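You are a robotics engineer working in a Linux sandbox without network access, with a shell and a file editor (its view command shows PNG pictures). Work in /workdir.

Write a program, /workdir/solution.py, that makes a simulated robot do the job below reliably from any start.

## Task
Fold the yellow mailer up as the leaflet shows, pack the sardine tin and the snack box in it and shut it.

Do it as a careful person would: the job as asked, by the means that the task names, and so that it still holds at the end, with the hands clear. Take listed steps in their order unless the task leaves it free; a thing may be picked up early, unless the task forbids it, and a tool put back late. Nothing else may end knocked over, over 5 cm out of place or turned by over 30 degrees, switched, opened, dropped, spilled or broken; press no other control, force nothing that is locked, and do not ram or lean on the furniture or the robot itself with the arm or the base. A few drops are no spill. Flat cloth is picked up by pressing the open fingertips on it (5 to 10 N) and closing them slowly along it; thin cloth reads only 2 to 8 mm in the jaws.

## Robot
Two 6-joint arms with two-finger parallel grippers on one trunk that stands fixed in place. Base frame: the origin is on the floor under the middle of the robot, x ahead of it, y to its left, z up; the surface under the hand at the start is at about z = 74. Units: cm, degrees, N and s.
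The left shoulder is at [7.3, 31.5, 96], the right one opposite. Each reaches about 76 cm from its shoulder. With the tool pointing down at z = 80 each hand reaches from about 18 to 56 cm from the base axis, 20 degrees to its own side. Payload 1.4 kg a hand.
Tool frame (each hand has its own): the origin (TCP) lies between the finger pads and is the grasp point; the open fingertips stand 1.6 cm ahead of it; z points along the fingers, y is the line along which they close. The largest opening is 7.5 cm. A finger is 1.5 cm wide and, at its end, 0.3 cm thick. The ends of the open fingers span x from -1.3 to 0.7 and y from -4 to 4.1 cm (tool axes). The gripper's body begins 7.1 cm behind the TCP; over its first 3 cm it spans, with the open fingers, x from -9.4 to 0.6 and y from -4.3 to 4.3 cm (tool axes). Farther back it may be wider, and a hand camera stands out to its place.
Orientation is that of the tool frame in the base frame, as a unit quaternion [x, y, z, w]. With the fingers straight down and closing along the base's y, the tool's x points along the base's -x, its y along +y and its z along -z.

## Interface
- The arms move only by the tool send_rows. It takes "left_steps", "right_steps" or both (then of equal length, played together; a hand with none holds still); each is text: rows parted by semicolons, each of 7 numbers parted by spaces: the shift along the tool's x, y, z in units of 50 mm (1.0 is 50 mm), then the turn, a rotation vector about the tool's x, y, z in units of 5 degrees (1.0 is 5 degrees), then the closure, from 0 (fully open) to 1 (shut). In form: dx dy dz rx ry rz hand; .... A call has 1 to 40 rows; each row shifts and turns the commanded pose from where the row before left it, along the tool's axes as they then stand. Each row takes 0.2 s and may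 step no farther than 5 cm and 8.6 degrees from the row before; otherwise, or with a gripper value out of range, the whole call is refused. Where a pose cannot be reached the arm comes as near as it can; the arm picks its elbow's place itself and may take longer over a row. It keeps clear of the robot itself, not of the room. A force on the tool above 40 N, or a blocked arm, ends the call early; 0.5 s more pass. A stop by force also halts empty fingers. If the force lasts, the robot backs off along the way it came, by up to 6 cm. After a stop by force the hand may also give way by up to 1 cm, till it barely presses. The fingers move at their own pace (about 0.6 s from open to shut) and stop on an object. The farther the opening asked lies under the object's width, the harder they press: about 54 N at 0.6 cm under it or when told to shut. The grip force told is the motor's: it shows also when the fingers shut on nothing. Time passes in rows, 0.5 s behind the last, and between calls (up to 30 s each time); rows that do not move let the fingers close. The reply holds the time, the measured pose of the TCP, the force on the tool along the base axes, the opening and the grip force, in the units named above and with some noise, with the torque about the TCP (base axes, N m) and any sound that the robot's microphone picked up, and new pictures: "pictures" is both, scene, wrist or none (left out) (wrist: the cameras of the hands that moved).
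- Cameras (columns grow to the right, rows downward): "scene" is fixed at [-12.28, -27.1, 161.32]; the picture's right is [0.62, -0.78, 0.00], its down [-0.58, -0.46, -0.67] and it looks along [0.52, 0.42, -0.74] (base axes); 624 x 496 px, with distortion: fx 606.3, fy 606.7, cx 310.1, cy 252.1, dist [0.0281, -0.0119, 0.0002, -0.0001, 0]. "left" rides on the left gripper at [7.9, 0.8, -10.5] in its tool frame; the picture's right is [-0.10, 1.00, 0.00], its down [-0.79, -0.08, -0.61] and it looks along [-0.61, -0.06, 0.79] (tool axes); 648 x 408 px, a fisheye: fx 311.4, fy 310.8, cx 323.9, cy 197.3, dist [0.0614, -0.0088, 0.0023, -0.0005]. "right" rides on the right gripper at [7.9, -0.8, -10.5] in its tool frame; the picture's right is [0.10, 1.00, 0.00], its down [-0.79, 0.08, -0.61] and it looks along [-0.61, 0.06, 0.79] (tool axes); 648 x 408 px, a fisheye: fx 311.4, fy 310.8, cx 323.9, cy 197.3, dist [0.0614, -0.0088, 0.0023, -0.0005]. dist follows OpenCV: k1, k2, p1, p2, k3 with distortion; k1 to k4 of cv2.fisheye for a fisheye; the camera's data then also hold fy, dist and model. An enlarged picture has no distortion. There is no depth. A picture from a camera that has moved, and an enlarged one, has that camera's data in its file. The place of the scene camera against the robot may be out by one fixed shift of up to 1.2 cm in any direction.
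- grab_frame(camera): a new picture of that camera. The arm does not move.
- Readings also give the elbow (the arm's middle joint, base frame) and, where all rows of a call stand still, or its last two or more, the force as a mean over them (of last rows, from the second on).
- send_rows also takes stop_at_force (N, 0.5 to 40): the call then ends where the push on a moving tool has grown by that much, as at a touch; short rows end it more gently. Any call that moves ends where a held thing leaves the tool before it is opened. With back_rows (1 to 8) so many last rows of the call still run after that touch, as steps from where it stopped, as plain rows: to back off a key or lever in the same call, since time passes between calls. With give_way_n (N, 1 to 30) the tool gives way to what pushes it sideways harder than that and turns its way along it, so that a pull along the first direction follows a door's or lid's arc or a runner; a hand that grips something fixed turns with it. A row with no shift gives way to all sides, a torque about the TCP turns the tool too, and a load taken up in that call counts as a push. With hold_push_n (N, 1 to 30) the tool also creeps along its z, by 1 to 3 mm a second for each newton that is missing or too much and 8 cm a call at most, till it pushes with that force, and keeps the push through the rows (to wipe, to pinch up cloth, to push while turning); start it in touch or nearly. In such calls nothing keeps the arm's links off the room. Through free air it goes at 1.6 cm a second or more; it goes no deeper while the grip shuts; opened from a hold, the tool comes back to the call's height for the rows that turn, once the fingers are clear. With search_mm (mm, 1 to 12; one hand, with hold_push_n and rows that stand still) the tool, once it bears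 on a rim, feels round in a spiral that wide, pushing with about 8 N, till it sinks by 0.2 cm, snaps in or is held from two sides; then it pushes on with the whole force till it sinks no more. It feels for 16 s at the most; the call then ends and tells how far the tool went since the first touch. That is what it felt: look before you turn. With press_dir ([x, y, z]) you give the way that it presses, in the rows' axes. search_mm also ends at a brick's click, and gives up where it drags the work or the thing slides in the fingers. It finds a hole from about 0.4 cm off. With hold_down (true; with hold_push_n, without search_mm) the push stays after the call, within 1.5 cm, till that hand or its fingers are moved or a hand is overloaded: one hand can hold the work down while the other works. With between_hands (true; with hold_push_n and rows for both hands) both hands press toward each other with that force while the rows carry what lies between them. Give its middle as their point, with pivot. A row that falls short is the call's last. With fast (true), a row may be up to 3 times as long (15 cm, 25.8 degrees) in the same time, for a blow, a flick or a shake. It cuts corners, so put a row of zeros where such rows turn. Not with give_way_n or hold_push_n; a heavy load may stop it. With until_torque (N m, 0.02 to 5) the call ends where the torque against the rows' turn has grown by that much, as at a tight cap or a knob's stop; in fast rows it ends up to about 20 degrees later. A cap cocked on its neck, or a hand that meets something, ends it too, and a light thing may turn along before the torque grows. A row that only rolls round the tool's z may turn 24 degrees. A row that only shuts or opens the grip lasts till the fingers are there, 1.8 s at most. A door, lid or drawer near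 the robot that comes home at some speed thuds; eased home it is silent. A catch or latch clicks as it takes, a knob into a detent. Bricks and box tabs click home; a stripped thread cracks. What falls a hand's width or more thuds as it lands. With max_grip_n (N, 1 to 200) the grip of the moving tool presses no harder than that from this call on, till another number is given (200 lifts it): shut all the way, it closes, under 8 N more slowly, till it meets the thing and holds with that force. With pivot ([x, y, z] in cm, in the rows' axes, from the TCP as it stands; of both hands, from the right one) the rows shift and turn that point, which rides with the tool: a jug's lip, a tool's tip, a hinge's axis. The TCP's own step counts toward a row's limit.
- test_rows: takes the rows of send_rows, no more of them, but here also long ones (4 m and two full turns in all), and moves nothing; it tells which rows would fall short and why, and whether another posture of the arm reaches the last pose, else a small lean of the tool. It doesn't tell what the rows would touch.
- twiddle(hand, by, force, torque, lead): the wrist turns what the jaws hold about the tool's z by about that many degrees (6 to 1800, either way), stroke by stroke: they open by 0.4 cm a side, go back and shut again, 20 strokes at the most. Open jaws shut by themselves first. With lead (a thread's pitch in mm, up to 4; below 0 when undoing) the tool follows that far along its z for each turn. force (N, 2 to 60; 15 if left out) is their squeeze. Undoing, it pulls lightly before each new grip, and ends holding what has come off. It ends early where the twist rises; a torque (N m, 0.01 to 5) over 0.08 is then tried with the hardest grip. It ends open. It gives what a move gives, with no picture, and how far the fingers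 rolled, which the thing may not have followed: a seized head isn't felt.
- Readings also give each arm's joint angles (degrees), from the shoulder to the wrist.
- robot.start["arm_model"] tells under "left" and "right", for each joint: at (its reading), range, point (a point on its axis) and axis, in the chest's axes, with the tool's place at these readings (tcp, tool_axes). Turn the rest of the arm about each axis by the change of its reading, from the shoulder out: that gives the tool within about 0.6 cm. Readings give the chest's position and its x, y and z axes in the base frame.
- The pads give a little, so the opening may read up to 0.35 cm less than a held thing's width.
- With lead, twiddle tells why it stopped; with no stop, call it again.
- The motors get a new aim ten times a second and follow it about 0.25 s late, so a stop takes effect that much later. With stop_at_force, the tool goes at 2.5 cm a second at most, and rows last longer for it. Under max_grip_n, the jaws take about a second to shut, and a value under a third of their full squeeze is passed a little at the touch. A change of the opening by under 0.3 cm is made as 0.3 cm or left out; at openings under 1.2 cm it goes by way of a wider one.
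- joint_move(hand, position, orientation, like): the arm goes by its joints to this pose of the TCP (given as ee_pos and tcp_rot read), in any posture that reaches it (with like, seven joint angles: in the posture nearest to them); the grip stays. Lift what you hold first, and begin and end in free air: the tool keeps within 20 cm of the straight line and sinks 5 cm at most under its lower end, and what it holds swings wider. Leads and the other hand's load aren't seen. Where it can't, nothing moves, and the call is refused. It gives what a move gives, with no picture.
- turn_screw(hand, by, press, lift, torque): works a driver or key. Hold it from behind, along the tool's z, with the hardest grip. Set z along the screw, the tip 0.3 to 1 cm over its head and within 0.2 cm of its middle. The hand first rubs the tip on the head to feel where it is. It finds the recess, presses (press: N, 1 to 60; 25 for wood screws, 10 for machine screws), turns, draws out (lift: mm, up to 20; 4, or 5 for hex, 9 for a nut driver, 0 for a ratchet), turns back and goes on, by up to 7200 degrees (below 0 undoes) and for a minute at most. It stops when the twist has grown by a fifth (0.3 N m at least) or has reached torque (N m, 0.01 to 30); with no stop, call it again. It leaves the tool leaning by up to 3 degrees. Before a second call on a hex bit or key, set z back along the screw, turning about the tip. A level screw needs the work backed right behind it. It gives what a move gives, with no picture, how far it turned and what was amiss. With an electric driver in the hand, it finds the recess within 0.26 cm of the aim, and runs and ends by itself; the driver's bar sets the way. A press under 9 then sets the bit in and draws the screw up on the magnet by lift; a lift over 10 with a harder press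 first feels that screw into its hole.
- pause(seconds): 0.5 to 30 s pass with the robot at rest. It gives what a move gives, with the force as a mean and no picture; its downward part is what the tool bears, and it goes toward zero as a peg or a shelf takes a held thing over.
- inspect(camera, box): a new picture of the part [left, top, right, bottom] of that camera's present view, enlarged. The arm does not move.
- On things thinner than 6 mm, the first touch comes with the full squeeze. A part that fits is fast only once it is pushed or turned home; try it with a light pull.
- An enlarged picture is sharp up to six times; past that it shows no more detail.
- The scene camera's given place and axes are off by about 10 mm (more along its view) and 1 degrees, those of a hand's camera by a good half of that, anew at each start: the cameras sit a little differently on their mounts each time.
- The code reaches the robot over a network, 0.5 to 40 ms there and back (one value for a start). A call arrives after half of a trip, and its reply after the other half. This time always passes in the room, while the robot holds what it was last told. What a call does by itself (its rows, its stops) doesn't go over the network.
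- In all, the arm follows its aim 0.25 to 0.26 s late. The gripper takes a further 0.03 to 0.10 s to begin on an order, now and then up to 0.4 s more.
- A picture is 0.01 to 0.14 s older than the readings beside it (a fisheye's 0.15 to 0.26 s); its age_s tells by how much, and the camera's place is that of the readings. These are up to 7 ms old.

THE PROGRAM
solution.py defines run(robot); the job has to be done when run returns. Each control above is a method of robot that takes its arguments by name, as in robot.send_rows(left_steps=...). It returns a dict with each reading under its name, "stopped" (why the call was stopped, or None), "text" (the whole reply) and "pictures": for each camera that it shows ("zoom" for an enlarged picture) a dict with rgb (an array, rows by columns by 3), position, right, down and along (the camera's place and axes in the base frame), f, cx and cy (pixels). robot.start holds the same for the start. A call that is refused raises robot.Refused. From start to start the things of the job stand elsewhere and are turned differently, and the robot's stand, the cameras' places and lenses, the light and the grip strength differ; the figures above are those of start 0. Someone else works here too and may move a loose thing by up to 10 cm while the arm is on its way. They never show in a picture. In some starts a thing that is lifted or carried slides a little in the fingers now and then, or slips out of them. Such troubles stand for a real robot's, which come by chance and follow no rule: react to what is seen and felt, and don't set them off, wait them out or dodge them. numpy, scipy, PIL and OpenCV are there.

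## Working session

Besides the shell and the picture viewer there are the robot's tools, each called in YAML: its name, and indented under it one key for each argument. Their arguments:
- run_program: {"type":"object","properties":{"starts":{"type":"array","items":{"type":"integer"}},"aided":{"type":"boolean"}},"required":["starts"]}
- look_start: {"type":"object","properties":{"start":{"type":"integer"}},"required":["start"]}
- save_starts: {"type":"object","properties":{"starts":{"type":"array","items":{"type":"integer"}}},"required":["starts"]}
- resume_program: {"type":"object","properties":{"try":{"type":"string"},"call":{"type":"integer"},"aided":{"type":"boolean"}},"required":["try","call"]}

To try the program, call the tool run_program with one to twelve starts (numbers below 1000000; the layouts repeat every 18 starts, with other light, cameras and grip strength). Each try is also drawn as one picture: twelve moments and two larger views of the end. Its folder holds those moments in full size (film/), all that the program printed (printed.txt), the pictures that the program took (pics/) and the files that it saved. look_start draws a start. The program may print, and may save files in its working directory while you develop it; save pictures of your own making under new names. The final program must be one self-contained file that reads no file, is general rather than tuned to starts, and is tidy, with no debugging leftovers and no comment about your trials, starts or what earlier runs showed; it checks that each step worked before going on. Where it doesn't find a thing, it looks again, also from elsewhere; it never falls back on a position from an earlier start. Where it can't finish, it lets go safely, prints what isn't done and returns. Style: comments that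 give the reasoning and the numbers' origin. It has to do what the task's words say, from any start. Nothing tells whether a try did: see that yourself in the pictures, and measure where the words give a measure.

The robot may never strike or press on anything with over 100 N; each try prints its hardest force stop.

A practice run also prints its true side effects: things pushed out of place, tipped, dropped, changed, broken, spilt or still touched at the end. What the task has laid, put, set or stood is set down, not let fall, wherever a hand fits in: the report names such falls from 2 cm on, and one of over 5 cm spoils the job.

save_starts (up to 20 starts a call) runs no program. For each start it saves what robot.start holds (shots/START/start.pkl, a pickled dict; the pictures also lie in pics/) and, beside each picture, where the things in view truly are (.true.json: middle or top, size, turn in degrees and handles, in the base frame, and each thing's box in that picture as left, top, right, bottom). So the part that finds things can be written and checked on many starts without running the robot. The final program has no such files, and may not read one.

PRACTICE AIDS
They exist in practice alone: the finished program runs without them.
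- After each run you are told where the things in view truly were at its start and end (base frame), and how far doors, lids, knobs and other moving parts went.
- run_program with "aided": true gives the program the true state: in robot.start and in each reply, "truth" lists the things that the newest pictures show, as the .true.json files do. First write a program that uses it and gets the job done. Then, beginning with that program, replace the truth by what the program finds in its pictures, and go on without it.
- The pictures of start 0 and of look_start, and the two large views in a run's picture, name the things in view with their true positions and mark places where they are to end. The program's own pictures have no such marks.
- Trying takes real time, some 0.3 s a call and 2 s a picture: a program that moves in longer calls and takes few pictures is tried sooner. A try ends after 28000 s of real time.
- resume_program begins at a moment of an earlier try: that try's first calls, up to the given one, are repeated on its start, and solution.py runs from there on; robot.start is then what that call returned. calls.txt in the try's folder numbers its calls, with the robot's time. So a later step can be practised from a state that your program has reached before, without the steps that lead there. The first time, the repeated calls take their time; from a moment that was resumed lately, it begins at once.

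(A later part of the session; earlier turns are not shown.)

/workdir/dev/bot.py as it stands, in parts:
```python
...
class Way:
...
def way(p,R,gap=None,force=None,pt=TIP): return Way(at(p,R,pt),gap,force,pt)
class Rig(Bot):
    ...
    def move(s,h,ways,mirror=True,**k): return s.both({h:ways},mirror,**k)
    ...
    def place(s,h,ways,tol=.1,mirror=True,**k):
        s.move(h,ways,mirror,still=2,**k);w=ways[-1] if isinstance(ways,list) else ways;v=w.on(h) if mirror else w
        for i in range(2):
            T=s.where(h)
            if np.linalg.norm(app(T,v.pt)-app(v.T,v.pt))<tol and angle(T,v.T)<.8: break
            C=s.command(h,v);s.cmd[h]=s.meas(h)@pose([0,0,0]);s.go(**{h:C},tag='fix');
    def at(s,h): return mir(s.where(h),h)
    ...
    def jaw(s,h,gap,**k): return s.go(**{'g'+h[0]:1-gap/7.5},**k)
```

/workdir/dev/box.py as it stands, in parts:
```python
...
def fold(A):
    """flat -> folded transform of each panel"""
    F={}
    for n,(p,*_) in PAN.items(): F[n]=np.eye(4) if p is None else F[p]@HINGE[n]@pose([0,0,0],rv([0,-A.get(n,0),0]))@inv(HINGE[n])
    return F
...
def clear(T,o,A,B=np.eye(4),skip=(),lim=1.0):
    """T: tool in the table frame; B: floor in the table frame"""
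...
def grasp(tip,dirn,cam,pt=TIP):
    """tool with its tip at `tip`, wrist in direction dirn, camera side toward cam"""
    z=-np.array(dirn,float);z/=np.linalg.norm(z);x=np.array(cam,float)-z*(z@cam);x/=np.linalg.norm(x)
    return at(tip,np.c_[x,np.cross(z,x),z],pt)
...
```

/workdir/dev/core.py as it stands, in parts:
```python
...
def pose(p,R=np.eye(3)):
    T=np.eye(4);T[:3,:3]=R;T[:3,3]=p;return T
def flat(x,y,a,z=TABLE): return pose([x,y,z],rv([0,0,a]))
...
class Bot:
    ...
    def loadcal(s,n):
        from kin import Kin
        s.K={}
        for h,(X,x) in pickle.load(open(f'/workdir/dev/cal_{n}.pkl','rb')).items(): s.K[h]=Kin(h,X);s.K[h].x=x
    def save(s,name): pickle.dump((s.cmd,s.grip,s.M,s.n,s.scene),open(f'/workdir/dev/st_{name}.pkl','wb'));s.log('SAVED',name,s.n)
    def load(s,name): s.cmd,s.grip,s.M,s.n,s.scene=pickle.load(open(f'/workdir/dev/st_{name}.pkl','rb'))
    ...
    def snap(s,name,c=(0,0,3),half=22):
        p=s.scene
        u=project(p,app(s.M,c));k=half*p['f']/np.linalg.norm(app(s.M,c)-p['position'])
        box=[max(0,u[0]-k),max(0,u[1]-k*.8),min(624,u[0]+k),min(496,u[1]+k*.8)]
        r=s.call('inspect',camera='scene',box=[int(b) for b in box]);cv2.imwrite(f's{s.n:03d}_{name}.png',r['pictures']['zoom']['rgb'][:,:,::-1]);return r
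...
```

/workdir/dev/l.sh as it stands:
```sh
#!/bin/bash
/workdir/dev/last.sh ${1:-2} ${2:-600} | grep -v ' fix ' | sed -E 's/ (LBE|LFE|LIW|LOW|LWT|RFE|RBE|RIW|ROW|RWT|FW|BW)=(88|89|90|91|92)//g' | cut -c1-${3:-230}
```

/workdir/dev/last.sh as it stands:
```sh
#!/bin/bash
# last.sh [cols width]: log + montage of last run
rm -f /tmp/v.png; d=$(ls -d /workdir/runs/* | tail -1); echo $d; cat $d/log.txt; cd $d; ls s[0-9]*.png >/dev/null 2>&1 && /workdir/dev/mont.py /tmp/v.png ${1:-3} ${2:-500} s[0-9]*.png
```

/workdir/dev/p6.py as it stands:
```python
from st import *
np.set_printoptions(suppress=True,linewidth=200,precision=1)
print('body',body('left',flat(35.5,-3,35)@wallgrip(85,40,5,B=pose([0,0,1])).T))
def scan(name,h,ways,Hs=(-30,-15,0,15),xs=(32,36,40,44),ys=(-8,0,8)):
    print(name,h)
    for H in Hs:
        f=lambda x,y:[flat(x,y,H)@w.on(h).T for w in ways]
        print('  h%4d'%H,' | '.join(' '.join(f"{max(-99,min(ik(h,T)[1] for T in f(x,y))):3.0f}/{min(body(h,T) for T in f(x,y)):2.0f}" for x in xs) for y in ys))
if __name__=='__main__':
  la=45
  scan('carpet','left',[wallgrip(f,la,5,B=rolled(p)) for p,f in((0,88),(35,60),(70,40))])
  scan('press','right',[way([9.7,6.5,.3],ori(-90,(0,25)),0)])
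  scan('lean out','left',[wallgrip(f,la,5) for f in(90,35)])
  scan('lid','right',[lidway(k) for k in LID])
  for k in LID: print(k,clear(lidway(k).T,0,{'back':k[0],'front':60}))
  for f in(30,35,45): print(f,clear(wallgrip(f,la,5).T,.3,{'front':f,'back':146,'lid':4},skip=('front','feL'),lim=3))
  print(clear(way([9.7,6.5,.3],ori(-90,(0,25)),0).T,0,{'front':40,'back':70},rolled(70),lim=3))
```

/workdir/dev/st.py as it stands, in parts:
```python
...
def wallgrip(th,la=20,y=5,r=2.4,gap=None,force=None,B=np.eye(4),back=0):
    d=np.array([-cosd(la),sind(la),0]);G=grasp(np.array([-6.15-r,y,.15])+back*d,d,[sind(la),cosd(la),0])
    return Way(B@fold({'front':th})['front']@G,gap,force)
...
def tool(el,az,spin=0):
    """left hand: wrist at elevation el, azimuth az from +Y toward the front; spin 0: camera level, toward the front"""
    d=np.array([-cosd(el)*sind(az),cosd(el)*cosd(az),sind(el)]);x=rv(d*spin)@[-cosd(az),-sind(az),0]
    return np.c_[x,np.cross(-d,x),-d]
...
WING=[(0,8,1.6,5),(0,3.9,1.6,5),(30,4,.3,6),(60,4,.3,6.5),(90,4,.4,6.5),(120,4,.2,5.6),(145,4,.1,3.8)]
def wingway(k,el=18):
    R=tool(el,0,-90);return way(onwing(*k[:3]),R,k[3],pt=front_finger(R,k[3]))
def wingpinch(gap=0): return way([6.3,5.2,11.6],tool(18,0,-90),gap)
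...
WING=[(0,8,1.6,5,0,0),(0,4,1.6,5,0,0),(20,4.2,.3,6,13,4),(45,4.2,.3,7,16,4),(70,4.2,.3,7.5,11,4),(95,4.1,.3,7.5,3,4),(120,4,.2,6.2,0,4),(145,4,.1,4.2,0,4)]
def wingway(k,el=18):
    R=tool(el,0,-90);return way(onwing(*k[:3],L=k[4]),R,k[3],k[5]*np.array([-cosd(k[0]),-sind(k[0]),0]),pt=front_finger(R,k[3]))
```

resume_program:
  try: "048_start15"
  call: 224
  aided: true

```text
start 15: the program ran to its end; ended at 429 s after 25 calls; force stops 0; side effects: mailer front is still touched; picture: runs/050_start15/film.png
truly, at the start (base frame, cm): yellow mailer middle [41.2, 0.2, 74.1], turned -81.0 degrees; sardine tin middle [54.1, 31.5, 75.0], turned -29.0 degrees; yellow mailer inside top [41.6, 0.2, 74.3], turned -81.0 degrees; snack box middle [59.5, -28.3, 75.0], turned 142.0 degrees; saltine stack middle [50.2, 48.2, 78.3], turned -83.0 degrees; tomato paste can middle [50.2, 57.0, 78.3], turned -83.0 degrees; saltine stack middle [59.0, 57.0, 78.3], turned -97.0 degrees; salsa jar middle [59.0, 48.2, 78.0], turned -97.0 degrees; drying sachet pack middle [54.2, -51.0, 79.2], turned -83.0 degrees; storage caddy middle [56.2, 74.5, 77.0], turned -90.0 degrees; yellow mailer left inner wall middle [38.1, 20.4, 74.1], turned to 0.0 degrees (shut 90.0, open 0.0); tomato paste can middle [67.8, 48.2, 78.3], turned -97.0 degrees; salsa jar middle [67.8, 57.0, 78.0], turned -83.0 degrees; yellow mailer right inner wall middle [44.4, -20.0, 74.1], turned to 0.0 degrees (shut 90.0, open 0.0); yellow mailer left wall top middle [38.6, 17.0, 74.1], turned to 0.0 degrees (shut 90.0, open 0.0); yellow mailer right front ear middle [34.1, -13.8, 74.1], turned to -0.0 degrees (shut 90.0, open 0.0)
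truly, at the end (base frame, cm): yellow mailer middle [40.4, -1.0, 74.2], turned -90.0 degrees; sardine tin middle [47.6, 25.5, 75.0], turned -32.0 degrees; snack box middle [49.8, -24.4, 75.0], turned 108.0 degrees; yellow mailer front wall middle [34.2, -1.0, 77.3], turned to 89.5 degrees (shut 90.0, open 0.0); yellow mailer left lid wing middle [44.4, 7.8, 86.6], turned to 99.6 degrees (shut 90.0, open 0.0); yellow mailer right inner wall middle [40.3, -10.6, 77.3], turned to 88.7 degrees (shut 90.0, open 0.0); yellow mailer right outer wall middle [40.3, -11.4, 77.3], turned to 89.6 degrees (shut 90.0, open 0.0); yellow mailer right wall top middle [40.3, -11.0, 80.4], turned to 90.7 degrees (shut 90.0, open 0.0); yellow mailer left wall top middle [40.5, 9.0, 80.5], turned to 89.8 degrees (shut 90.0, open 0.0); yellow mailer left back ear middle [43.9, 9.0, 77.2], turned to 89.5 degrees (shut 90.0, open 0.0); yellow mailer left outer wall middle [40.5, 9.4, 77.3], turned to 89.6 degrees (shut 90.0, open 0.0); yellow mailer left inner wall middle [40.5, 8.6, 77.4], turned to 89.5 degrees (shut 90.0, open 0.0); yellow mailer back wall middle [46.6, -1.1, 77.3], turned to 89.9 degrees (shut 90.0, open 0.0); yellow mailer left front ear middle [37.1, 9.0, 77.2], turned to 89.5 degrees (shut 90.0, open 0.0); yellow mailer lid middle [46.6, -1.1, 86.4], turned to -0.3 degrees (shut 90.0, open 0.0); yellow mailer right lid wing middle [46.5, -12.6, 86.5], turned to 1.3 degrees (shut 90.0, open 0.0)
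truly, parts that move: yellow mailer left inner wall turns from 90 (shut) to 0 (open) degrees: 0 at the start, 0 to 89.5 on the way, 89.5 at the end; yellow mailer right inner wall turns from 90 (shut) to 0 (open) degrees: 0 at the start, 0 to 88.7 on the way, 88.7 at the end; yellow mailer left wall top turns from 90 (shut) to 0 (open) degrees: 0 at the start, 0 to 89.9 on the way, 89.8 at the end; yellow mailer right front ear turns from 90 (shut) to 0 (open) degrees: -0 at the start, -0 to 89.6 on the way, 89.5 at the end; yellow mailer right outer wall turns from 90 (shut) to 0 (open) degrees: 90 at the start, 89.6 to 90 on the way, 89.6 at the end; yellow mailer right wall top turns from 90 (shut) to 0 (open) degrees: 91.9 at the start, 90.7 to 91.9 on the way, 90.7 at the end; yellow mailer left outer wall turns from 90 (shut) to 0 (open) degrees: 89.5 at the start, 89.5 to 89.6 on the way, 89.6 at the end; yellow mailer left front ear turns from 90 (shut) to 0 (open) degrees: 89.5 at the start, 89.5 to 89.6 on the way, 89.5 at the end
```

```bash
cd /workdir; dev/l.sh 2 500
```

```text
/workdir/runs/050_start15
#225 out t398 L(1.92,21.83,12.01) F(-5,-3,1) o5.02 | RWING=1 M=[40.3, -0.4, 74.3],0,t1 
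#226  t400 R(2.44,-9.86,1.86) F(-1,-0,1) o2.94 | RWING=1 M=[40.2, -0.4, 74.1],0,t0 
#227 off t401 R(-1.60,-9.64,9.32) F(3,2,-3) o2.94 | RWING=1 M=[40.2, -0.4, 74.1],0,t0 
#228 pre t404 R(-6.42,-8.37,7.78) F(-2,0,-2) o2.94 | RWING=1 M=[40.2, -0.4, 74.1],0,t0 
#229 in t405 R(-6.31,-3.63,2.59) F(-0,-1,1) o2.94 | RWING=1 M=[40.2, -0.4, 74.1],0,t0 
#232  t408 R(-6.24,-4.01,2.47) F(0,-0,-0) o0.22 | RWING=1 M=[40.0, -0.3, 74.2],1,t0 
SAVED j2 232
#233 w0 t410 L(8.18,17.13,11.54) F(1,-1,0) o5.02 | RWING=1 M=[40.0, -0.3, 74.2],1,t0 
#235 w0 t412 L(8.21,13.26,11.33) F(4,2,-0) o5.02 | RWING=1 M=[40.0, -0.3, 74.2],1,t0 
#236 w20 t413 L(3.37,13.05,11.35) F(-3,-2,1) o5.98 | LWING=23 L=5 RWING=1 M=[39.7, -0.2, 74.4],2,t2 
#237 w45 t414 L(1.62,12.03,11.07) F(-1,0,1) o6.97 | LWING=50 L=7 RWING=1 M=[39.6, -0.2, 74.4],2,t2 
#238 w70 t415 L(1.11,10.61,11.17) F(2,2,-1) o7.47 | LWING=74 L=4 M=[39.7, -0.2, 74.4],2,t2 
#239 w95 t416 L(1.95,9.02,11.46) F(1,3,-0) o7.5 | LWING=92 M=[39.9, -0.6, 74.3],0,t1 
#240 w120 t417 L(3.54,7.44,11.79) F(0,2,-2) o6.2 | LWING=114 L=-2 M=[40.1, -0.9, 74.2],-1,t0 
#241 w145 t418 L(5.36,6.30,11.96) F(-7,3,-0) o4.19 | LWING=137 L=-4 M=[40.4, -1.0, 74.2],-1,t0 
#243 pre t420 L(6.22,5.48,11.62) F(-2,1,-1) o3.19 | LWING=140 L=-3 M=[40.5, -1.0, 74.2],-1,t0 
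#244 pinch t426 L(6.38,5.44,11.65) F(-2,4,0) o0.62 | LWING=172 M=[40.4, -1.0, 74.1],0,t0 
#247 back t428 L(2.20,9.25,11.55) F(-2,-0,-0) o7.47 | LWING=100 M=[40.4, -1.0, 74.2],-1,t0 
#248 free t429 L(2.35,12.35,11.72) F(-2,-2,-1) o7.47 | LWING=100 M=[40.4, -1.0, 74.2],0,t0 
SAVED k 249
```

View /tmp/v.png

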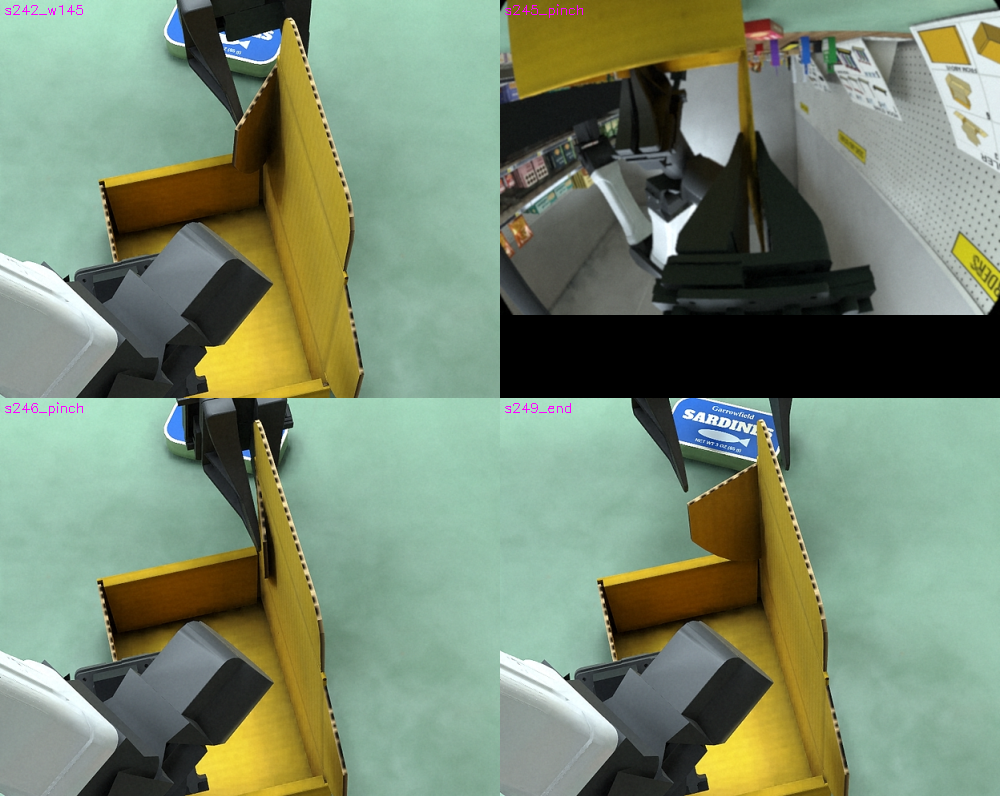

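```bash
cd /workdir
cat >> dev/st.py <<'E'
def tuckgrip(L,T,gap=None,de=10,u=3.6,y=7.0,flip=1,back=0,force=None,off=0):
    d=np.array([-sind(de),cosd(de),0]);G=grasp(np.array([24.36+u,y,.15+off])+back*d,d,flip*np.array([cosd(de),sind(de),0]))
    return Way(fold({'back':89.5,'lid':L,'tuck':T})['tuck']@G,gap,force)
E
cat > dev/p9.py <<'E'
from p6 import *
W={'back':89.5,'front':90,'wingL':94,'wingR':94,**{n+s:90 for n in('fe','be','out','top','in') for s in'LR'}}
P=[(0,0),(10,50),(25,100),(45,106),(62,106),(68,104),(72,102)]
for kw in(dict(de=10),dict(de=20,u=4),dict(de=35,flip=-1,u=3.2),dict(de=20,flip=-1,u=2.3,y=6.8)):
  print(kw)
  for L,T in P: w=tuckgrip(L,T,**kw);print(' ',L,T,app(w.T,w.pt).round(1),clear(w.T,.3,dict(W,lid=L,tuck=T),skip=('tuck',),lim=1.))
  scan('tuck','left',[tuckgrip(L,T,**kw) for L,T in P],Hs=(-15,0,15,30,45),xs=(34,38,42,46),ys=(-12,-4,4))
E
cd dev; python3 p9.py
```

```text
body 15.949760237694093
{'de': 10}
  0 0 [ 6.3  7.  22. ] {'lid': '0.3@+h3x-3', 'wingL': '0.5@+h3x-3'}
  10 50 [ 1.1  7.  20. ] {'lid': '0.3@+h3x-3', 'wingL': '0.2@+h3x-3'}
  25 100 [-1.7  7.  15.2] {'lid': '0.2@+h3x-3', 'wingL': '0.0@+h3x-3'}
  45 106 [-3.9  7.  11.8] {'lid': '0.1@+h3x-3', 'wingL': '0.0@+h2x-1'}
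  62 106 [-5.   7.   8.6] {'table': '1.0@ch12x10', 'lid': '0.1@+h3x-3', 'wingL': '0.0@+h2x-1'}
  68 104 [-5.3  7.   7.4] {'table': '-0.2@ch12x10', 'front': '0.5@-h0x1', 'lid': '0.1@+h3x-3', 'outL': '0.8@+h3x1', 'topL': '0.6@+h3x1', 'inL': '0.7@+h2x1', 'wingL': '0.0@+h3x-3'}
  72 102 [-5.5  7.   6.6] {'table': '-1.0@ch12x10', 'front': '0.0@-h0x1', 'lid': '0.1@+h3x-3', 'feL': '0.4@+h3x1', 'outL': '0.0@+h3x1', 'topL': '0.0@+h3x1', 'inL': '0.0@+h3x1', 'wingL': '0.0@+h3x-3'}
tuck left
  h -15 -60/27 -43/31 -99/36 -99/40 | -83/28 -99/32 -99/36 -99/40 | -81/28 -92/32 -99/36 -99/40
  h   0 -43/20 -41/24 -39/28 -37/32 | -39/20 -46/24 -53/28 -61/32 | -76/24 -74/28 -85/32 -99/36
  h  15 -52/15 -51/18 -50/22 -49/26 | -47/14 -45/17 -44/21 -43/25 | -54/13 -45/17 -37/21 -37/25
  h  30 -58/11 -57/14 -56/18 -55/21 | -55/10 -54/13 -53/17 -52/20 | -58/ 8 -47/12 -47/16 -47/20
  h  45 -61/ 8 -62/11 -61/15 -60/18 | -60/ 8 -59/10 -58/14 -58/17 | -74/ 6 -57/ 9 -55/12 -54/16
{'de': 20, 'u': 4}
  0 0 [ 6.3  7.  22.4] {'lid': '0.0@+h3x-3', 'wingL': '0.0@+h4x-4'}
  10 50 [ 0.8  7.  20.2] {'lid': '0.0@+h3x-3', 'wingL': '0.0@+h4x-4'}
  25 100 [-2.  7. 15.] {'lid': '0.0@+h3x-3', 'wingL': '0.0@+h3x-2'}
  45 106 [-4.1  7.  11.5] {'lid': '0.0@+h3x-3', 'wingL': '0.0@+h3x-1'}
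  62 106 [-5.1  7.   8.2] {'lid': '0.0@+h3x-3', 'wingL': '0.0@+h3x-1'}
  68 104 [-5.4  7.   7. ] {'front': '0.2@-h0x1', 'lid': '0.0@+h3x-3', 'outL': '0.9@+h3x1', 'topL': '0.6@+h2x1', 'inL': '0.7@+h2x1', 'wingL': '0.0@+h3x-1'}
  72 102 [-5.6  7.   6.2] {'front': '0.0@-h0x1', 'lid': '0.0@+h3x-3', 'feL': '0.4@+h3x1', 'outL': '0.2@+h3x1', 'topL': '0.0@+h3x1', 'inL': '0.1@+h3x1', 'wingL': '0.0@+h3x-1'}
tuck left
  h -15 -99/28 -99/32 -99/36 -99/40 | -93/28 -99/32 -99/36 -99/40 | -96/28 -99/32 -99/36 -99/40
  h   0 -46/21 -54/25 -62/29 -54/33 | -99/21 -99/25 -99/30 -99/34 | -78/24 -78/28 -95/32 -99/36
  h  15 -45/16 -43/20 -41/23 -39/27 | -53/15 -45/19 -42/23 -45/27 | -91/15 -84/19 -99/23 -99/27
  h  30 -55/12 -53/15 -52/19 -50/23 | -58/11 -49/14 -46/18 -45/22 | -72/10 -61/13 -52/17 -43/21
  h  45 -60/ 9 -62/13 -60/16 -59/19 | -65/ 9 -58/12 -56/15 -55/19 | -81/ 8 -68/11 -57/14 -49/18
{'de': 35, 'flip': -1, 'u': 3.2}
  0 0 [ 6.3  7.  21.6] {'lid': '0.7@+h4x1', 'outL': '0.8@ch12x10', 'topL': '0.9@ch12x10'}
  10 50 [ 1.5  7.  19.8] {'lid': '0.7@-h4x1', 'wingL': '0.6@-h4x1'}
  25 100 [-1.4  7.  15.5] {'lid': '0.5@-h4x1', 'wingL': '0.0@-h3x1'}
  45 106 [-3.7  7.  12.2] {'lid': '0.4@-h4x1', 'wingL': '0.0@-h2x-0'}
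  62 106 [-5.  7.  9.] {'lid': '0.4@-h4x1', 'wingL': '0.0@-h2x-0'}
  68 104 [-5.3  7.   7.8] {'front': '0.9@+h2x-2', 'lid': '0.4@-h4x1', 'outL': '0.6@-h2x-2', 'topL': '0.5@-h2x-2', 'inL': '0.7@-h2x-2', 'wingL': '0.0@-h3x0'}
  72 102 [-5.5  7.   7. ] {'front': '0.1@+h2x-2', 'lid': '0.4@-h4x1', 'feL': '0.2@-h2x-2', 'outL': '0.0@+h2x-2', 'topL': '0.0@+h2x-2', 'inL': '0.0@-h2x-2', 'wingL': '0.0@-h3x0'}
tuck left
  h -15 -97/28 -99/32 -99/36 -99/40 | -78/28 -98/32 -99/36 -99/40 | -99/28 -99/32 -99/36 -99/40
  h   0 -97/22 -99/26 -99/30 -99/35 | -72/23 -79/27 -90/32 -99/36 | -85/24 -77/28 -79/32 -99/36
  h  15 -61/16 -58/20 -58/23 -60/27 | -95/15 -92/19 -97/23 -99/27 | -86/16 -77/20 -73/25 -82/29
  h  30 -60/11 -59/15 -62/18 -62/22 | -75/10 -66/14 -59/18 -62/21 | -99/ 9 -99/13 -93/17 -85/21
  h  45 -64/ 8 -57/12 -51/15 -51/18 | -82/ 8 -72/11 -63/14 -56/18 | -99/ 7 -85/10 -74/13 -64/17
{'de': 20, 'flip': -1, 'u': 2.3, 'y': 6.8}
  0 0 [ 6.3  6.8 20.7] {'lid': '0.7@+h3x1'}
  10 50 [ 2.3  6.8 19.4] {'lid': '0.6@-h3x1', 'wingL': '0.7@-h3x1'}
  25 100 [-0.6  6.8 16. ] {'lid': '0.5@-h3x1', 'wingL': '0.0@-h3x0'}
  45 106 [-3.3  6.8 12.9] {'lid': '0.4@-h3x1', 'wingL': '0.0@-h2x-1'}
  62 106 [-4.8  6.8  9.9] {'lid': '0.4@-h3x1', 'wingL': '0.0@-h2x-1'}
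  68 104 [-5.1  6.8  8.7] {'front': '0.9@+h3x-3', 'lid': '0.4@-h3x1', 'feL': '0.9@-h3x-3', 'outL': '0.4@-h3x-3', 'topL': '0.4@-h3x-3', 'inL': '0.7@-h3x-3', 'wingL': '0.0@-h3x0'}
  72 102 [-5.4  6.8  7.9] {'front': '0.2@+h2x-2', 'lid': '0.4@-h3x1', 'feL': '0.2@-h3x-3', 'outL': '0.0@+h3x-3', 'topL': '0.0@+h2x-2', 'inL': '0.0@-h2x-2', 'wingL': '0.0@-h3x0'}
tuck left
  h -15 -94/28 -99/32 -99/36 -99/40 | -69/28 -99/32 -99/36 -99/40 | -94/28 -99/32 -99/36 -99/40
  h   0 -57/20 -53/24 -61/28 -54/32 | -87/21 -89/25 -93/30 -99/34 | -82/24 -74/28 -70/32 -82/36
  h  15 -61/14 -60/18 -58/22 -55/25 | -56/13 -60/17 -60/21 -57/25 | -74/14 -82/18 -90/22 -98/26
  h  30 -54/10 -57/13 -59/17 -61/20 | -58/ 9 -61/12 -62/16 -61/20 | -71/ 7 -59/11 -55/15 -57/19
  h  45 -44/ 7 -47/10 -50/14 -52/17 | -61/ 7 -50/10 -53/13 -55/16 | -83/ 6 -64/ 8 -58/11 -60/15
```

```bash
cd /workdir; cat >> dev/st.py <<'E'
def ontuck(L,T,u,y=0,off=0): return app(fold({'back':89.5,'lid':L,'tuck':T})['tuck'],[24.36+u,y,-off])
def pusher(L,T,el,u=3.4,off=0,Mt=0,Ml=0,y=0,gap=7.5,az=0):
    """tips on the tuck's outer face; the force follows from the two creases' moments"""
    a=L+T;n=np.array([-cosd(a),0,-sind(a)]);t=np.array([-sind(a),0,cosd(a)])
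    Fn=Mt/u*100;Ft=(Ml*100-Fn*(u+11.92*cosd(T)))/(11.92*sind(T))
    d=np.array([-cosd(el)*cosd(az),cosd(el)*sind(az),sind(el)]);G=grasp(ontuck(L,T,u,y,off),d,np.cross([0,1,0],d)*-1,[-.3,0,1.6])
    return Way(G,gap,Fn*n+Ft*t,[-.3,0,1.6])
def backstop(X=6.3,lean=25,gap=5,y=1.5,force=None,z=.8):
    """left hand: outer face of the front finger against the top of the back wall"""
    R=rv([-lean,0,0])@ori(-90);return Way(at([X+gap/2+2.3,y,z],R),gap,force,[-4,0,-4.6])
E
cat > dev/p9.py <<'E'
from p6 import *
W={'back':89.5,'front':90,'wingL':94,'wingR':94,**{n+s:90 for n in('fe','be','out','top','in') for s in'LR'}}
P=[(0,0),(0,50),(0,100)]
for kw in(dict(de=-45,u=3.3,y=5.5),dict(de=-60,u=3.3,y=5)):
  print(kw)
  for L,T in P: w=tuckgrip(L,T,**kw);print(' ',L,T,app(w.T,w.pt).round(1),clear(w.T,.3,dict(W,lid=L,tuck=T),skip=('tuck',),lim=1.5))
  scan('tuck','left',[tuckgrip(L,T,**kw) for L,T in P],Hs=(-30,-15,0,15),xs=(34,38,42),ys=(-8,0,8))
Q=[(0,55,60),(15,75,60),(30,95,50),(45,105,35),(62,108,28),(72,104,25)]
for L,T,el in Q: w=pusher(L,T,el);print(' ',L,T,app(w.T,w.pt).round(1),w.T[:3,0].round(1),clear(w.T,7.5,dict(W,lid=L,tuck=T),skip=('tuck',),lim=1.5))
scan('push','left',[pusher(*q) for q in Q],Hs=(-45,-30,-15,0),xs=(34,38,42),ys=(-8,0,8))
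for lean in(0,20,35):
  w=backstop(lean=lean);print(lean,clear(w.T,5,W,lim=.6))
  scan('stop','right',[w],Hs=(-45,-30,-15,0),xs=(34,38,42),ys=(-8,0,8))
E
cd dev; python3 p9.py
```

```text
body 15.949760237694093
{'de': -45, 'u': 3.3, 'y': 5.5}
  0 0 [ 6.3  5.5 21.7] {}
  0 50 [ 3.8  5.5 20.5] {}
  0 100 [ 3.1  5.5 17.8] {'wingL': '0.1@+h4x-1'}
tuck left
  h -30  -9/26 -31/30 -68/34 | -19/26 -20/30 -51/34 | -33/26 -28/30 -43/34
  h -15 -17/22 -10/26  -4/30 | -25/22 -18/26 -10/30 | -33/22 -24/26 -16/30
  h   0 -25/18 -18/22 -11/26 | -36/17 -26/21 -18/25 | -44/17 -32/21 -23/25
  h  15 -31/14 -24/17 -20/21 | -48/13 -36/16 -26/20 | -63/11 -45/15 -33/19
{'de': -60, 'u': 3.3, 'y': 5}
  0 0 [ 6.3  5.  21.7] {}
  0 50 [ 3.8  5.  20.5] {}
  0 100 [ 3.1  5.  17.8] {'wingL': '0.1@+h4x-2'}
tuck left
  h -30 -17/23 -37/27 -71/31 | -26/23 -18/27 -47/31 | -34/23 -25/27 -33/31
  h -15 -24/19 -17/23 -17/27 | -35/19 -26/22 -18/26 | -43/18 -32/22 -23/26
  h   0 -30/15 -23/19 -16/22 | -45/14 -34/18 -25/22 | -58/13 -43/17 -32/21
  h  15 -33/12 -26/16 -20/19 | -50/11 -40/14 -31/18 | -72/ 9 -54/13 -41/17
  0 55 [ 3.6  0.  20.5] [-0.9  0.  -0.5] {}
  15 75 [-0.2  0.  18.2] [-0.9  0.  -0.5] {}
  30 95 [-2.6  0.  15. ] [-0.8  0.  -0.6] {}
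  45 105 [-4.   0.  12.1] [-0.6  0.  -0.8] {}
  62 108 [-5.   0.   8.8] [-0.5  0.  -0.9] {}
  72 104 [-5.5  0.   6.8] [-0.4  0.  -0.9] {'front': '0.0@-h0x1'}
push left
  h -45  24/13  29/16  14/20 |   8/12  15/15  22/19 |  -3/10   5/14  14/18
  h -30  30/11  34/14  12/17 |  12/10  17/13  23/16 |  -3/ 9   3/12  11/15
  h -15  32/10  28/13   6/16 |  23/ 9  26/12  30/15 |   5/ 8   9/11  15/14
  h   0  23/10  18/14  -3/16 |  27/10  30/13  32/16 |  20/ 9  21/12  25/15
0 {'back': '0.3@-h6x-2', 'lid': '0.0@-h6x-9'}
stop right
  h -45  46/33  40/37  31/41 |  40/33  32/37  14/41 |  28/33   4/37 -28/41
  h -30  43/37  35/41  25/45 |  34/37  25/41  -9/45 |   8/37 -22/41 -53/45
  h -15  39/40  31/44  10/48 |  29/40   5/44 -28/48 | -14/40 -44/43 -74/44
  h   0  37/41  28/45   1/49 |  22/41  -9/45 -41/46 | -33/39 -61/41 -90/43
20 {'table': '0.6@+h0x1', 'back': '0.1@-h6x1', 'lid': '0.0@-h6x-9'}
stop right
  h -45  56/30  67/34  65/38 |  65/30  68/34  62/38 |  67/30  61/34  55/38
  h -30  65/34  63/38  56/42 |  67/34  60/38  53/42 |  60/34  54/38  28/42
  h -15  61/39  55/43  47/47 |  59/39  51/43  35/47 |  51/39  29/43  -4/47
  h   0  53/41  46/45  36/49 |  49/41  41/45   6/49 |  29/41  -2/45 -34/47
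35 {'table': '0.5@+h0x1', 'back': '0.0@-h6x-1', 'lid': '0.0@-h6x-9'}
stop right
  h -45  40/28  50/32  61/36 |  47/28  57/32  68/36 |  59/28  69/32  71/36
  h -30  51/33  62/37  63/41 |  58/33  69/37  68/41 |  70/33  71/37  65/41
  h -15  59/39  58/43  58/47 |  63/39  62/43  61/47 |  67/39  64/43  46/47
  h   0  51/41  49/45  47/49 |  58/41  57/45  37/49 |  61/41  39/45   4/49
```

```bash
cd /workdir; cat > dev/p9.py <<'E'
from p6 import *
W={'back':89.5,'front':90,'wingL':94,'wingR':94,**{n+s:90 for n in('fe','be','out','top','in') for s in'LR'}}
for kw in(dict(de=-45),dict(de=-60,flip=-1),dict(de=-80,flip=-1),dict(de=-30),dict(de=-30,flip=-1),dict(de=-90)):
  print(kw)
  for H in(-20,0,20):
    print('  ',H,*[str(ik('left',flat(40,0,H)@tuckgrip(0,T,u=3.3,y=5,**kw).T)[0][[0,3,4,5]].round().astype(int)) for T in(0,30,60,80,100)])
E
cd dev; python3 p9.py
```

```text
body 15.949760237694093
{'de': -45}
   -20 [-15  89 -45 -82] [-14  34 -48 -82] [-13 -21 -51 -84] [-13 -62 -52 -88] [-13 -99 -52 -92]
   0 [ -12   51  -44 -107] [ -15    7  -37 -106] [ -17  -41  -30 -100] [-18 -77 -27 -94] [ -18 -110  -27  -87]
   20 [ -14   24  -36 -133] [ -21   -7  -18 -127] [ -28  -48   -1 -112] [-31 -85   5 -98] [ -31 -121    5  -83]
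{'de': -60, 'flip': -1}
   -20 [-27 101 -30  81] [-30  33 -25  81] [-32 -24 -20  84] [-33 -72 -17  88] [ -33 -116  -17   92]
   0 [-26  72 -27  60] [-34  24 -10  61] [-42 -26   7  70] [-46 -72  15  82] [ -46 -117   15   97]
   20 [-26  55 -20  39] [-39  23   7  41] [-52 -19  34  54] [-57 -64  46  75] [ -57 -114   46  103]
{'de': -80, 'flip': -1}
   -20 [-35 102 -10  75] [-39  39   0  74] [-44 -19  10  78] [-46 -68  15  85] [ -46 -114   15   94]
   0 [-33 101  -9  57] [-42  41  11  54] [-51 -11  33  62] [-55 -60  44  78] [ -55 -112   44  101]
   20 [-32  85  -7  37] [-45  48  21  32] [-56  12  51  38] [-60 -37  68  62] [ -60 -117   68  116]
{'de': -30}
   -20 [-12  90 -59 -75] [-12  40 -63 -74] [-11 -13 -67 -78] [-11 -53 -69 -85] [-11 -92 -69 -94]
   0 [ -10   36  -59 -109] [ -11   -4  -54 -106] [-12 -46 -49 -99] [-12 -74 -48 -93] [ -12 -100  -48  -87]
   20 [ -11   -3  -48 -140] [ -15  -29  -35 -127] [ -19  -62  -24 -110] [-20 -88 -20 -97] [ -20 -112  -20  -83]
{'de': -30, 'flip': -1}
   -20 [-18  98 -60  95] [-17  36 -61  95] [-17 -21 -63  94] [-17 -66 -63  91] [ -17 -107  -63   89]
   0 [-16  42 -57  60] [-20   1 -47  65] [-24 -44 -38  75] [-25 -81 -35  85] [ -25 -114  -35   95]
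   20 [-17  11 -44  33] [-27 -14 -24  46] [-37 -51  -6  65] [-41 -86   0  81] [ -41 -119    1   98]
{'de': -90}
   -20 [-28 105   0 -98] [-30  39   5 -99] [-33 -20  11 -97] [-34 -70  14 -93] [ -34 -117   14  -88]
   0 [ -27   93    0 -117] [ -35   42   16 -121] [ -43  -10   36 -116] [ -47  -64   46 -101] [ -47 -122   46  -80]
   20 [ -27   84    0 -137] [ -40   53   25 -147] [ -53   21   55 -148] [ -57  -26   74 -129] [ -57 -140   74  -53]
```

```bash
cd /workdir; cat >> dev/st.py <<'E'
def pusher(L,T,el,u=3.4,off=0,Mt=0,Ml=0,y=0,az=45,spin=0):
    """tips on the tuck's outer face; the force follows from the two creases' moments"""
    a=L+T;n=np.array([-cosd(a),0,-sind(a)]);t=np.array([-sind(a),0,cosd(a)])
    Fn=Mt/u*100;Ft=(Ml*100-Fn*(u+11.92*cosd(T)))/(11.92*sind(T))
    return way(ontuck(L,T,u,y,off),tool(el,az,spin),0,Fn*n+Ft*t)
E
cat > dev/p9.py <<'E'
from p6 import *
W={'back':89.5,'front':90,'wingL':94,'wingR':94,**{n+s:90 for n in('fe','be','out','top','in') for s in'LR'}}
k=dict(Hs=(-20,-10,0),xs=(36,39,42),ys=(-6,-2,2))
for de in(-30,-40):
  scan('tuck','left',[tuckgrip(0,T,de=de,u=3.3,y=5.5) for T in(0,40,80)],**k)
Q=[(0,45,50),(15,70,50),(30,92,45),(45,105,35),(62,108,30),(70,104,28)]
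for az,spin in((45,0),(45,-45),(45,-90),(55,-30)):
  print(az,spin)
  for L,T,el in Q: w=pusher(L,T,el,az=az,spin=spin,off=.4);print(' ',L,T,app(w.T,w.pt).round(1),w.T[:3,0].round(1),clear(w.T,0,dict(W,lid=L,tuck=T),lim=1.))
  scan('push','left',[pusher(*q,az=az,spin=spin) for q in Q],**k)
scan('wing','left',[wingway(k) for k in WING]+[wingpinch()],**k)
scan('hold','right',[wallgrip(89,42,4)],**k)
E
cd dev; python3 p9.py
```

```text
body 15.949760237694093
tuck left
  h -20  22/29  11/32 -10/35 |  15/29   5/32 -13/35 |   7/29  -3/32 -20/35
  h -10  10/26  13/29  15/32 |  16/26  21/29  24/32 |  18/26  22/29  16/32
  h   0  -6/23  -4/26  -3/29 |   3/23   5/26   6/29 |   8/23  13/26  16/29
tuck left
  h -20  18/27   8/30 -14/33 |  14/27   5/30 -12/33 |   9/27   0/30 -17/33
  h -10  12/24  14/27  16/30 |  13/24  18/27  20/30 |  14/24  18/27  14/30
  h   0  -2/21  -0/24   1/27 |   6/21   7/24   9/26 |   6/20  10/23  15/26
45 0
  0 45 [ 4.3  0.  21.2] [-0.7 -0.7  0. ] {'tuck': '0.0@+h0x1'}
  15 70 [-0.1  0.  18.9] [-0.7 -0.7  0. ] {'tuck': '0.2@+h0x1'}
  30 92 [-2.9  0.  15.5] [-0.7 -0.7  0. ] {'tuck': '0.1@+h0x-0'}
  45 105 [-4.3  0.  12.3] [-0.7 -0.7  0. ] {'lid': '0.6@+h6x-8', 'tuck': '0.0@+h0x-0'}
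  62 108 [-5.4  0.   8.9] [-0.7 -0.7  0. ] {'lid': '0.0@+h6x-7', 'tuck': '0.0@-h0x-0', 'wingL': '0.1@+h6x-7'}
  70 104 [-5.9  0.   7.3] [-0.7 -0.7  0. ] {'front': '0.9@+h0x-0', 'lid': '0.0@-h4x-5', 'tuck': '0.0@-h0x-0', 'wingL': '0.0@+h6x-8'}
push left
  h -20  27/16  33/19  38/22 |  22/16  28/19  35/22 |  18/16  24/19  31/22
  h -10  22/15  27/18  31/21 |  18/15  23/18  29/21 |  13/15  19/18  25/21
  h   0  22/14  25/17  29/20 |  16/14  20/17  24/20 |  10/14  15/16  21/19
45 -45
  0 45 [ 4.3  0.  21.2] [-0.9 -0.1 -0.5] {'tuck': '0.0@+h0x1'}
  15 70 [-0.1  0.  18.9] [-0.9 -0.1 -0.5] {'tuck': '0.0@+h0x1'}
  30 92 [-2.9  0.  15.5] [-0.9 -0.1 -0.5] {'tuck': '0.3@+h0x-0'}
  45 105 [-4.3  0.  12.3] [-0.8 -0.2 -0.6] {'tuck': '0.1@+h0x-0'}
  62 108 [-5.4  0.   8.9] [-0.8 -0.2 -0.6] {'lid': '0.4@+h4x-4', 'tuck': '0.0@+h0x-0'}
  70 104 [-5.9  0.   7.3] [-0.7 -0.3 -0.6] {'front': '0.9@+h0x1', 'lid': '0.1@+h4x-4', 'tuck': '0.0@+h0x-0'}
push left
  h -20  28/17  34/20  40/23 |  23/17  29/20  35/23 |  18/17  25/20  31/23
  h -10  26/15  32/18  37/21 |  20/15  25/18  31/21 |  14/15  20/18  26/21
  h   0  27/14  31/17  36/20 |  19/14  24/17  30/20 |  13/14  18/17  24/20
45 -90
  0 45 [ 4.3  0.  21.2] [-0.5  0.5 -0.6] {'tuck': '0.0@+h0x1'}
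  15 70 [-0.1  0.  18.9] [-0.5  0.5 -0.6] {'tuck': '0.0@+h0x1'}
  30 92 [-2.9  0.  15.5] [-0.5  0.5 -0.7] {'tuck': '0.1@+h0x1'}
  45 105 [-4.3  0.  12.3] [-0.4  0.4 -0.8] {'tuck': '0.2@+h0x1'}
  62 108 [-5.4  0.   8.9] [-0.4  0.4 -0.9] {'tuck': '0.1@+h0x-0'}
  70 104 [-5.9  0.   7.3] [-0.3  0.3 -0.9] {'front': '0.7@+h0x1', 'tuck': '0.1@+h0x-0'}
push left
  h -20  27/17  32/20  38/23 |  21/17  26/19  32/22 |  15/16  21/19  27/22
  h -10  28/15  32/18  37/21 |  20/15  25/17  30/20 |  13/14  19/17  25/20
  h   0  30/14  34/16  39/19 |  22/14  26/16  31/19 |  15/13  19/16  24/18
55 -30
  0 45 [ 4.3  0.  21.2] [-0.8 -0.5 -0.3] {'tuck': '0.0@+h0x1'}
  15 70 [-0.1  0.  18.9] [-0.8 -0.5 -0.3] {'tuck': '0.0@+h0x1'}
  30 92 [-2.9  0.  15.5] [-0.8 -0.5 -0.4] {'tuck': '0.2@+h0x-0'}
  45 105 [-4.3  0.  12.3] [-0.7 -0.5 -0.4] {'tuck': '0.1@+h0x-0'}
  62 108 [-5.4  0.   8.9] [-0.7 -0.6 -0.4] {'lid': '0.9@+h5x-6', 'tuck': '0.0@+h0x-0'}
  70 104 [-5.9  0.   7.3] [-0.7 -0.6 -0.4] {'front': '1.0@+h0x1', 'lid': '0.7@+h5x-6', 'tuck': '0.0@+h0x-0'}
push left
  h -20  25/15  30/18  36/21 |  18/15  24/18  30/21 |  13/15  19/18  26/21
  h -10  24/14  29/17  34/20 |  17/14  22/17  27/20 |  10/14  16/17  22/20
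  h   0  26/13  30/16  35/19 |  18/13  22/16  27/18 |  11/13  16/15  21/18
wing left
  h -20 -25/41 -55/44 -86/47 | -32/41 -59/44 -89/47 | -39/41 -63/44 -93/47
  h -10  16/40   8/43 -11/46 |   2/40 -10/43 -22/46 | -12/40 -30/43 -33/46
  h   0  16/37  16/40  16/43 |  16/37  16/40  16/43 |   6/37   7/40   8/43
hold right
  h -20  22/21  28/24  35/27 |  27/21  33/24  39/27 |  34/21  39/24  45/27
  h -10  25/24  32/27  39/30 |  29/24  36/27  43/30 |  35/24  41/27  48/30
  h   0  31/25  38/28  46/31 |  34/25  41/28  48/31 |  39/25  45/28  53/31
```

```bash
cd /workdir; cat >> dev/st.py <<'E'
def pack(b,h,name,z,grip):
    M=b.M;t=b.truth[name];w=t['size'][1]
    def ways(yaw): return [Way(flat(*t['centre'][:2],yaw)@at([0,0,zz],ori(0)),7.5) for zz in(12,.35)]
    yaw=max((t['yaw'],t['yaw']+180),key=lambda y:min(ik(h,v.T)[1] for v in ways(y)))
    b.M=np.eye(4);W=ways(yaw)
    b.move(h,Way(pose([0,0,5])@W[0].T,7.5),mirror=False,tag='above');b.place(h,Way(pose([0,0,-8])@W[0].T,7.5),mirror=False,tag='near');b.place(h,W[1],mirror=False,tag='down')
    b.jaw(h,0,still=8,max_grip_n=grip,tag='grip');b.log(b.last[h+'_grasp_force'])
    b.move(h,Way(W[0].T),mirror=False,tag='lift');b.M=M;b.box()
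    R=ori(-90)
    b.move(h,[way([-3,19,12],R),way([-3,0,12],R)],tag='over');b.place(h,way([-.2,0,7.5],R),tag='over')
    b.place(h,way([-.2,0,z+1.4],R),tag='in',step=1.5);b.move(h,way([-.2,0,z+.3],R,force=[0,0,-2]),tag='set',step=.5,still=2)
    b.jaw(h,w+.7,still=3,tag='open',max_grip_n=200);b.move(h,[way([-.3,0,8],R,w+.7),way([-4,0,12],R,w+.7),way([-4,20,13],R,3)],tag='out');b.log(b.truth[name])
def holdfront(b,h):
    b.box();b.move(h,[wallgrip(89,42,4,gap=3,back=12),wallgrip(89,42,4,gap=3,back=7)],tag='pre');b.place(h,wallgrip(89,42,4,gap=2.6),tag='in');b.jaw(h,0,still=4,max_grip_n=200);b.box()
def letgo(b,h):
    b.jaw(h,2.6,still=3);b.box();b.move(h,wallgrip(89,42,4,gap=2.6,back=12),tag='letgo')
def carry(b,h,x,y,a):
    b.move(h,wallgrip(89,42,4,B=pose([0,0,.4])),tag='up');b.M=flat(x,y,a);b.move(h,wallgrip(89,42,4,B=pose([0,0,.4])),tag='carry',step=1,turn=2);b.place(h,wallgrip(89,42,4),tag='down');b.box()
def wing(b,g,gap):
    b.move(g,[way([2,22,12],tool(25,0,-90),5)],tag='out')
    b.place(g,wingway(WING[0]),tag='w0')
    b.move(g,[wingway(k) for k in WING[1:]],step=1.5,tag='w145')
    b.move(g,wingpinch(3.2),tag='pre',step=1,still=2)
    b.move(g,wingpinch(gap),tag='pinch',max_grip_n=20,still=20)
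    b.move(g,[wingway((*k[:4],0,0)) for k in WING[:4:-1]]+[wingway((60,5,.6,7.5,0,0)),way([2,22,12],tool(25,0,-90),5)],tag='back',step=1.5,max_grip_n=200)
E
cat > dev/exp.py <<'E'
from st import *
def run(robot):
    b=Rig(robot);b.load('j2');b.loadcal(15);h='right';g='left'
    letgo(b,h)
    b.move(h,way([-4,20,14],ori(-90),7.5));b.move(g,way([-4,20,14],ori(-90),7.5))
    pack(b,g,'sardine tin',.3,25);pack(b,h,'snack box',2.3,9)
    b.snap('packed',(0,0,5),20);b.save('l')
    holdfront(b,g);wing(b,h,1.2);letgo(b,g)
    b.move(h,way([-6,20,14],ori(-90),3));holdfront(b,h);carry(b,h,41,-3,-4);wing(b,g,1.2)
    b.snap('wings',(0,0,8),22);b.save('m')
    tg=lambda T,gap=None,**k:tuckgrip(0,T,gap,de=-35,u=3.3,y=5.3,**k)
    b.move(g,[way([0,22,20],tool(30,0,0),4),tg(0,4,back=9)],tag='near');b.place(g,tg(0,4),tag='at');b.jaw(g,0,still=4)
    for T in(20,40,60,80):
        w=tg(T);w.torque=np.array([0,-.25,0]);b.move(g,w,tag=f'T{T}',step=1,turn=4,still=15 if T==80 else 0)
    b.snap('tuck',(0,0,10),22)
    b.move(g,tg(48),tag='back',step=1,turn=4);b.jaw(g,3,still=3);b.move(g,tg(48,3,back=9),tag='off');b.save('n')
E
```

```text
(no output)
```

resume_program:
  try: "050_start15"
  call: 232
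  aided: true

```text
start 15: the program ran to its end; ended at 545 s after 83 calls; force stops 0; side effects: mailer front is still touched; mailer flap is still touched; sardines was dropped, not set down; snack box was dropped, not set down; sardine tin was let fall 9 cm into its place; snack box was let fall 9 cm into its place; picture: runs/051_start15/film.png
truly, at the start (base frame, cm): yellow mailer middle [41.2, 0.2, 74.1], turned -81.0 degrees; sardine tin middle [54.1, 31.5, 75.0], turned -29.0 degrees; yellow mailer inside top [41.6, 0.2, 74.3], turned -81.0 degrees; snack box middle [59.5, -28.3, 75.0], turned 142.0 degrees; saltine stack middle [50.2, 48.2, 78.3], turned -83.0 degrees; tomato paste can middle [50.2, 57.0, 78.3], turned -83.0 degrees; saltine stack middle [59.0, 57.0, 78.3], turned -97.0 degrees; salsa jar middle [59.0, 48.2, 78.0], turned -97.0 degrees; drying sachet pack middle [54.2, -51.0, 79.2], turned -83.0 degrees; storage caddy middle [56.2, 74.5, 77.0], turned -90.0 degrees; yellow mailer left inner wall middle [38.1, 20.4, 74.1], turned to 0.0 degrees (shut 90.0, open 0.0); tomato paste can middle [67.8, 48.2, 78.3], turned -97.0 degrees; salsa jar middle [67.8, 57.0, 78.0], turned -83.0 degrees; yellow mailer right inner wall middle [44.4, -20.0, 74.1], turned to 0.0 degrees (shut 90.0, open 0.0); yellow mailer left wall top middle [38.6, 17.0, 74.1], turned to 0.0 degrees (shut 90.0, open 0.0); yellow mailer right front ear middle [34.1, -13.8, 74.1], turned to -0.0 degrees (shut 90.0, open 0.0)
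truly, at the end (base frame, cm): yellow mailer middle [42.1, -3.4, 74.3], turned -95.0 degrees; sardine tin middle [39.5, -1.1, 75.6], turned -96.0 degrees; snack box middle [38.3, -19.9, 75.0], turned 93.0 degrees; yellow mailer front wall middle [35.9, -2.9, 77.6], turned to 86.2 degrees (shut 90.0, open 0.0); yellow mailer right front ear middle [37.7, -13.1, 77.6], turned to 89.5 degrees (shut 90.0, open 0.0); yellow mailer right outer wall middle [41.3, -13.8, 77.5], turned to 89.6 degrees (shut 90.0, open 0.0); yellow mailer right wall top middle [41.4, -13.4, 80.6], turned to 90.5 degrees (shut 90.0, open 0.0); yellow mailer right lid wing middle [44.5, -12.6, 86.2], turned to 97.5 degrees (shut 90.0, open 0.0); yellow mailer back wall middle [48.3, -4.0, 77.3], turned to 90.5 degrees (shut 90.0, open 0.0); yellow mailer left lid wing middle [46.1, 5.2, 86.2], turned to 96.7 degrees (shut 90.0, open 0.0); yellow mailer left front ear middle [39.5, 6.8, 77.6], turned to 89.5 degrees (shut 90.0, open 0.0); yellow mailer lid middle [47.6, -3.9, 86.4], turned to 8.1 degrees (shut 90.0, open 0.0); yellow mailer tuck flap middle [44.4, -3.6, 93.6], turned to 57.2 degrees (shut 90.0, open 0.0); yellow mailer left inner wall middle [43.0, 6.2, 77.5], turned to 89.6 degrees (shut 90.0, open 0.0); yellow mailer left wall top middle [43.2, 6.5, 80.6], turned to 89.7 degrees (shut 90.0, open 0.0); yellow mailer left outer wall middle [43.1, 6.9, 77.5], turned to 89.6 degrees (shut 90.0, open 0.0)
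truly, parts that move: yellow mailer left inner wall turns from 90 (shut) to 0 (open) degrees: 0 at the start, 0 to 89.6 on the way, 89.6 at the end; yellow mailer right inner wall turns from 90 (shut) to 0 (open) degrees: 0 at the start, 0 to 0 on the way, 0 at the end; yellow mailer left wall top turns from 90 (shut) to 0 (open) degrees: 0 at the start, 0 to 89.9 on the way, 89.7 at the end; yellow mailer right front ear turns from 90 (shut) to 0 (open) degrees: -0 at the start, -0 to 89.6 on the way, 89.5 at the end; yellow mailer right outer wall turns from 90 (shut) to 0 (open) degrees: 90 at the start, 89.6 to 90 on the way, 89.6 at the end; yellow mailer right wall top turns from 90 (shut) to 0 (open) degrees: 91.9 at the start, 90.5 to 91.9 on the way, 90.5 at the end; yellow mailer left outer wall turns from 90 (shut) to 0 (open) degrees: 89.5 at the start, 89.5 to 89.6 on the way, 89.6 at the end; yellow mailer left front ear turns from 90 (shut) to 0 (open) degrees: 89.5 at the start, 89.5 to 89.5 on the way, 89.5 at the end
```

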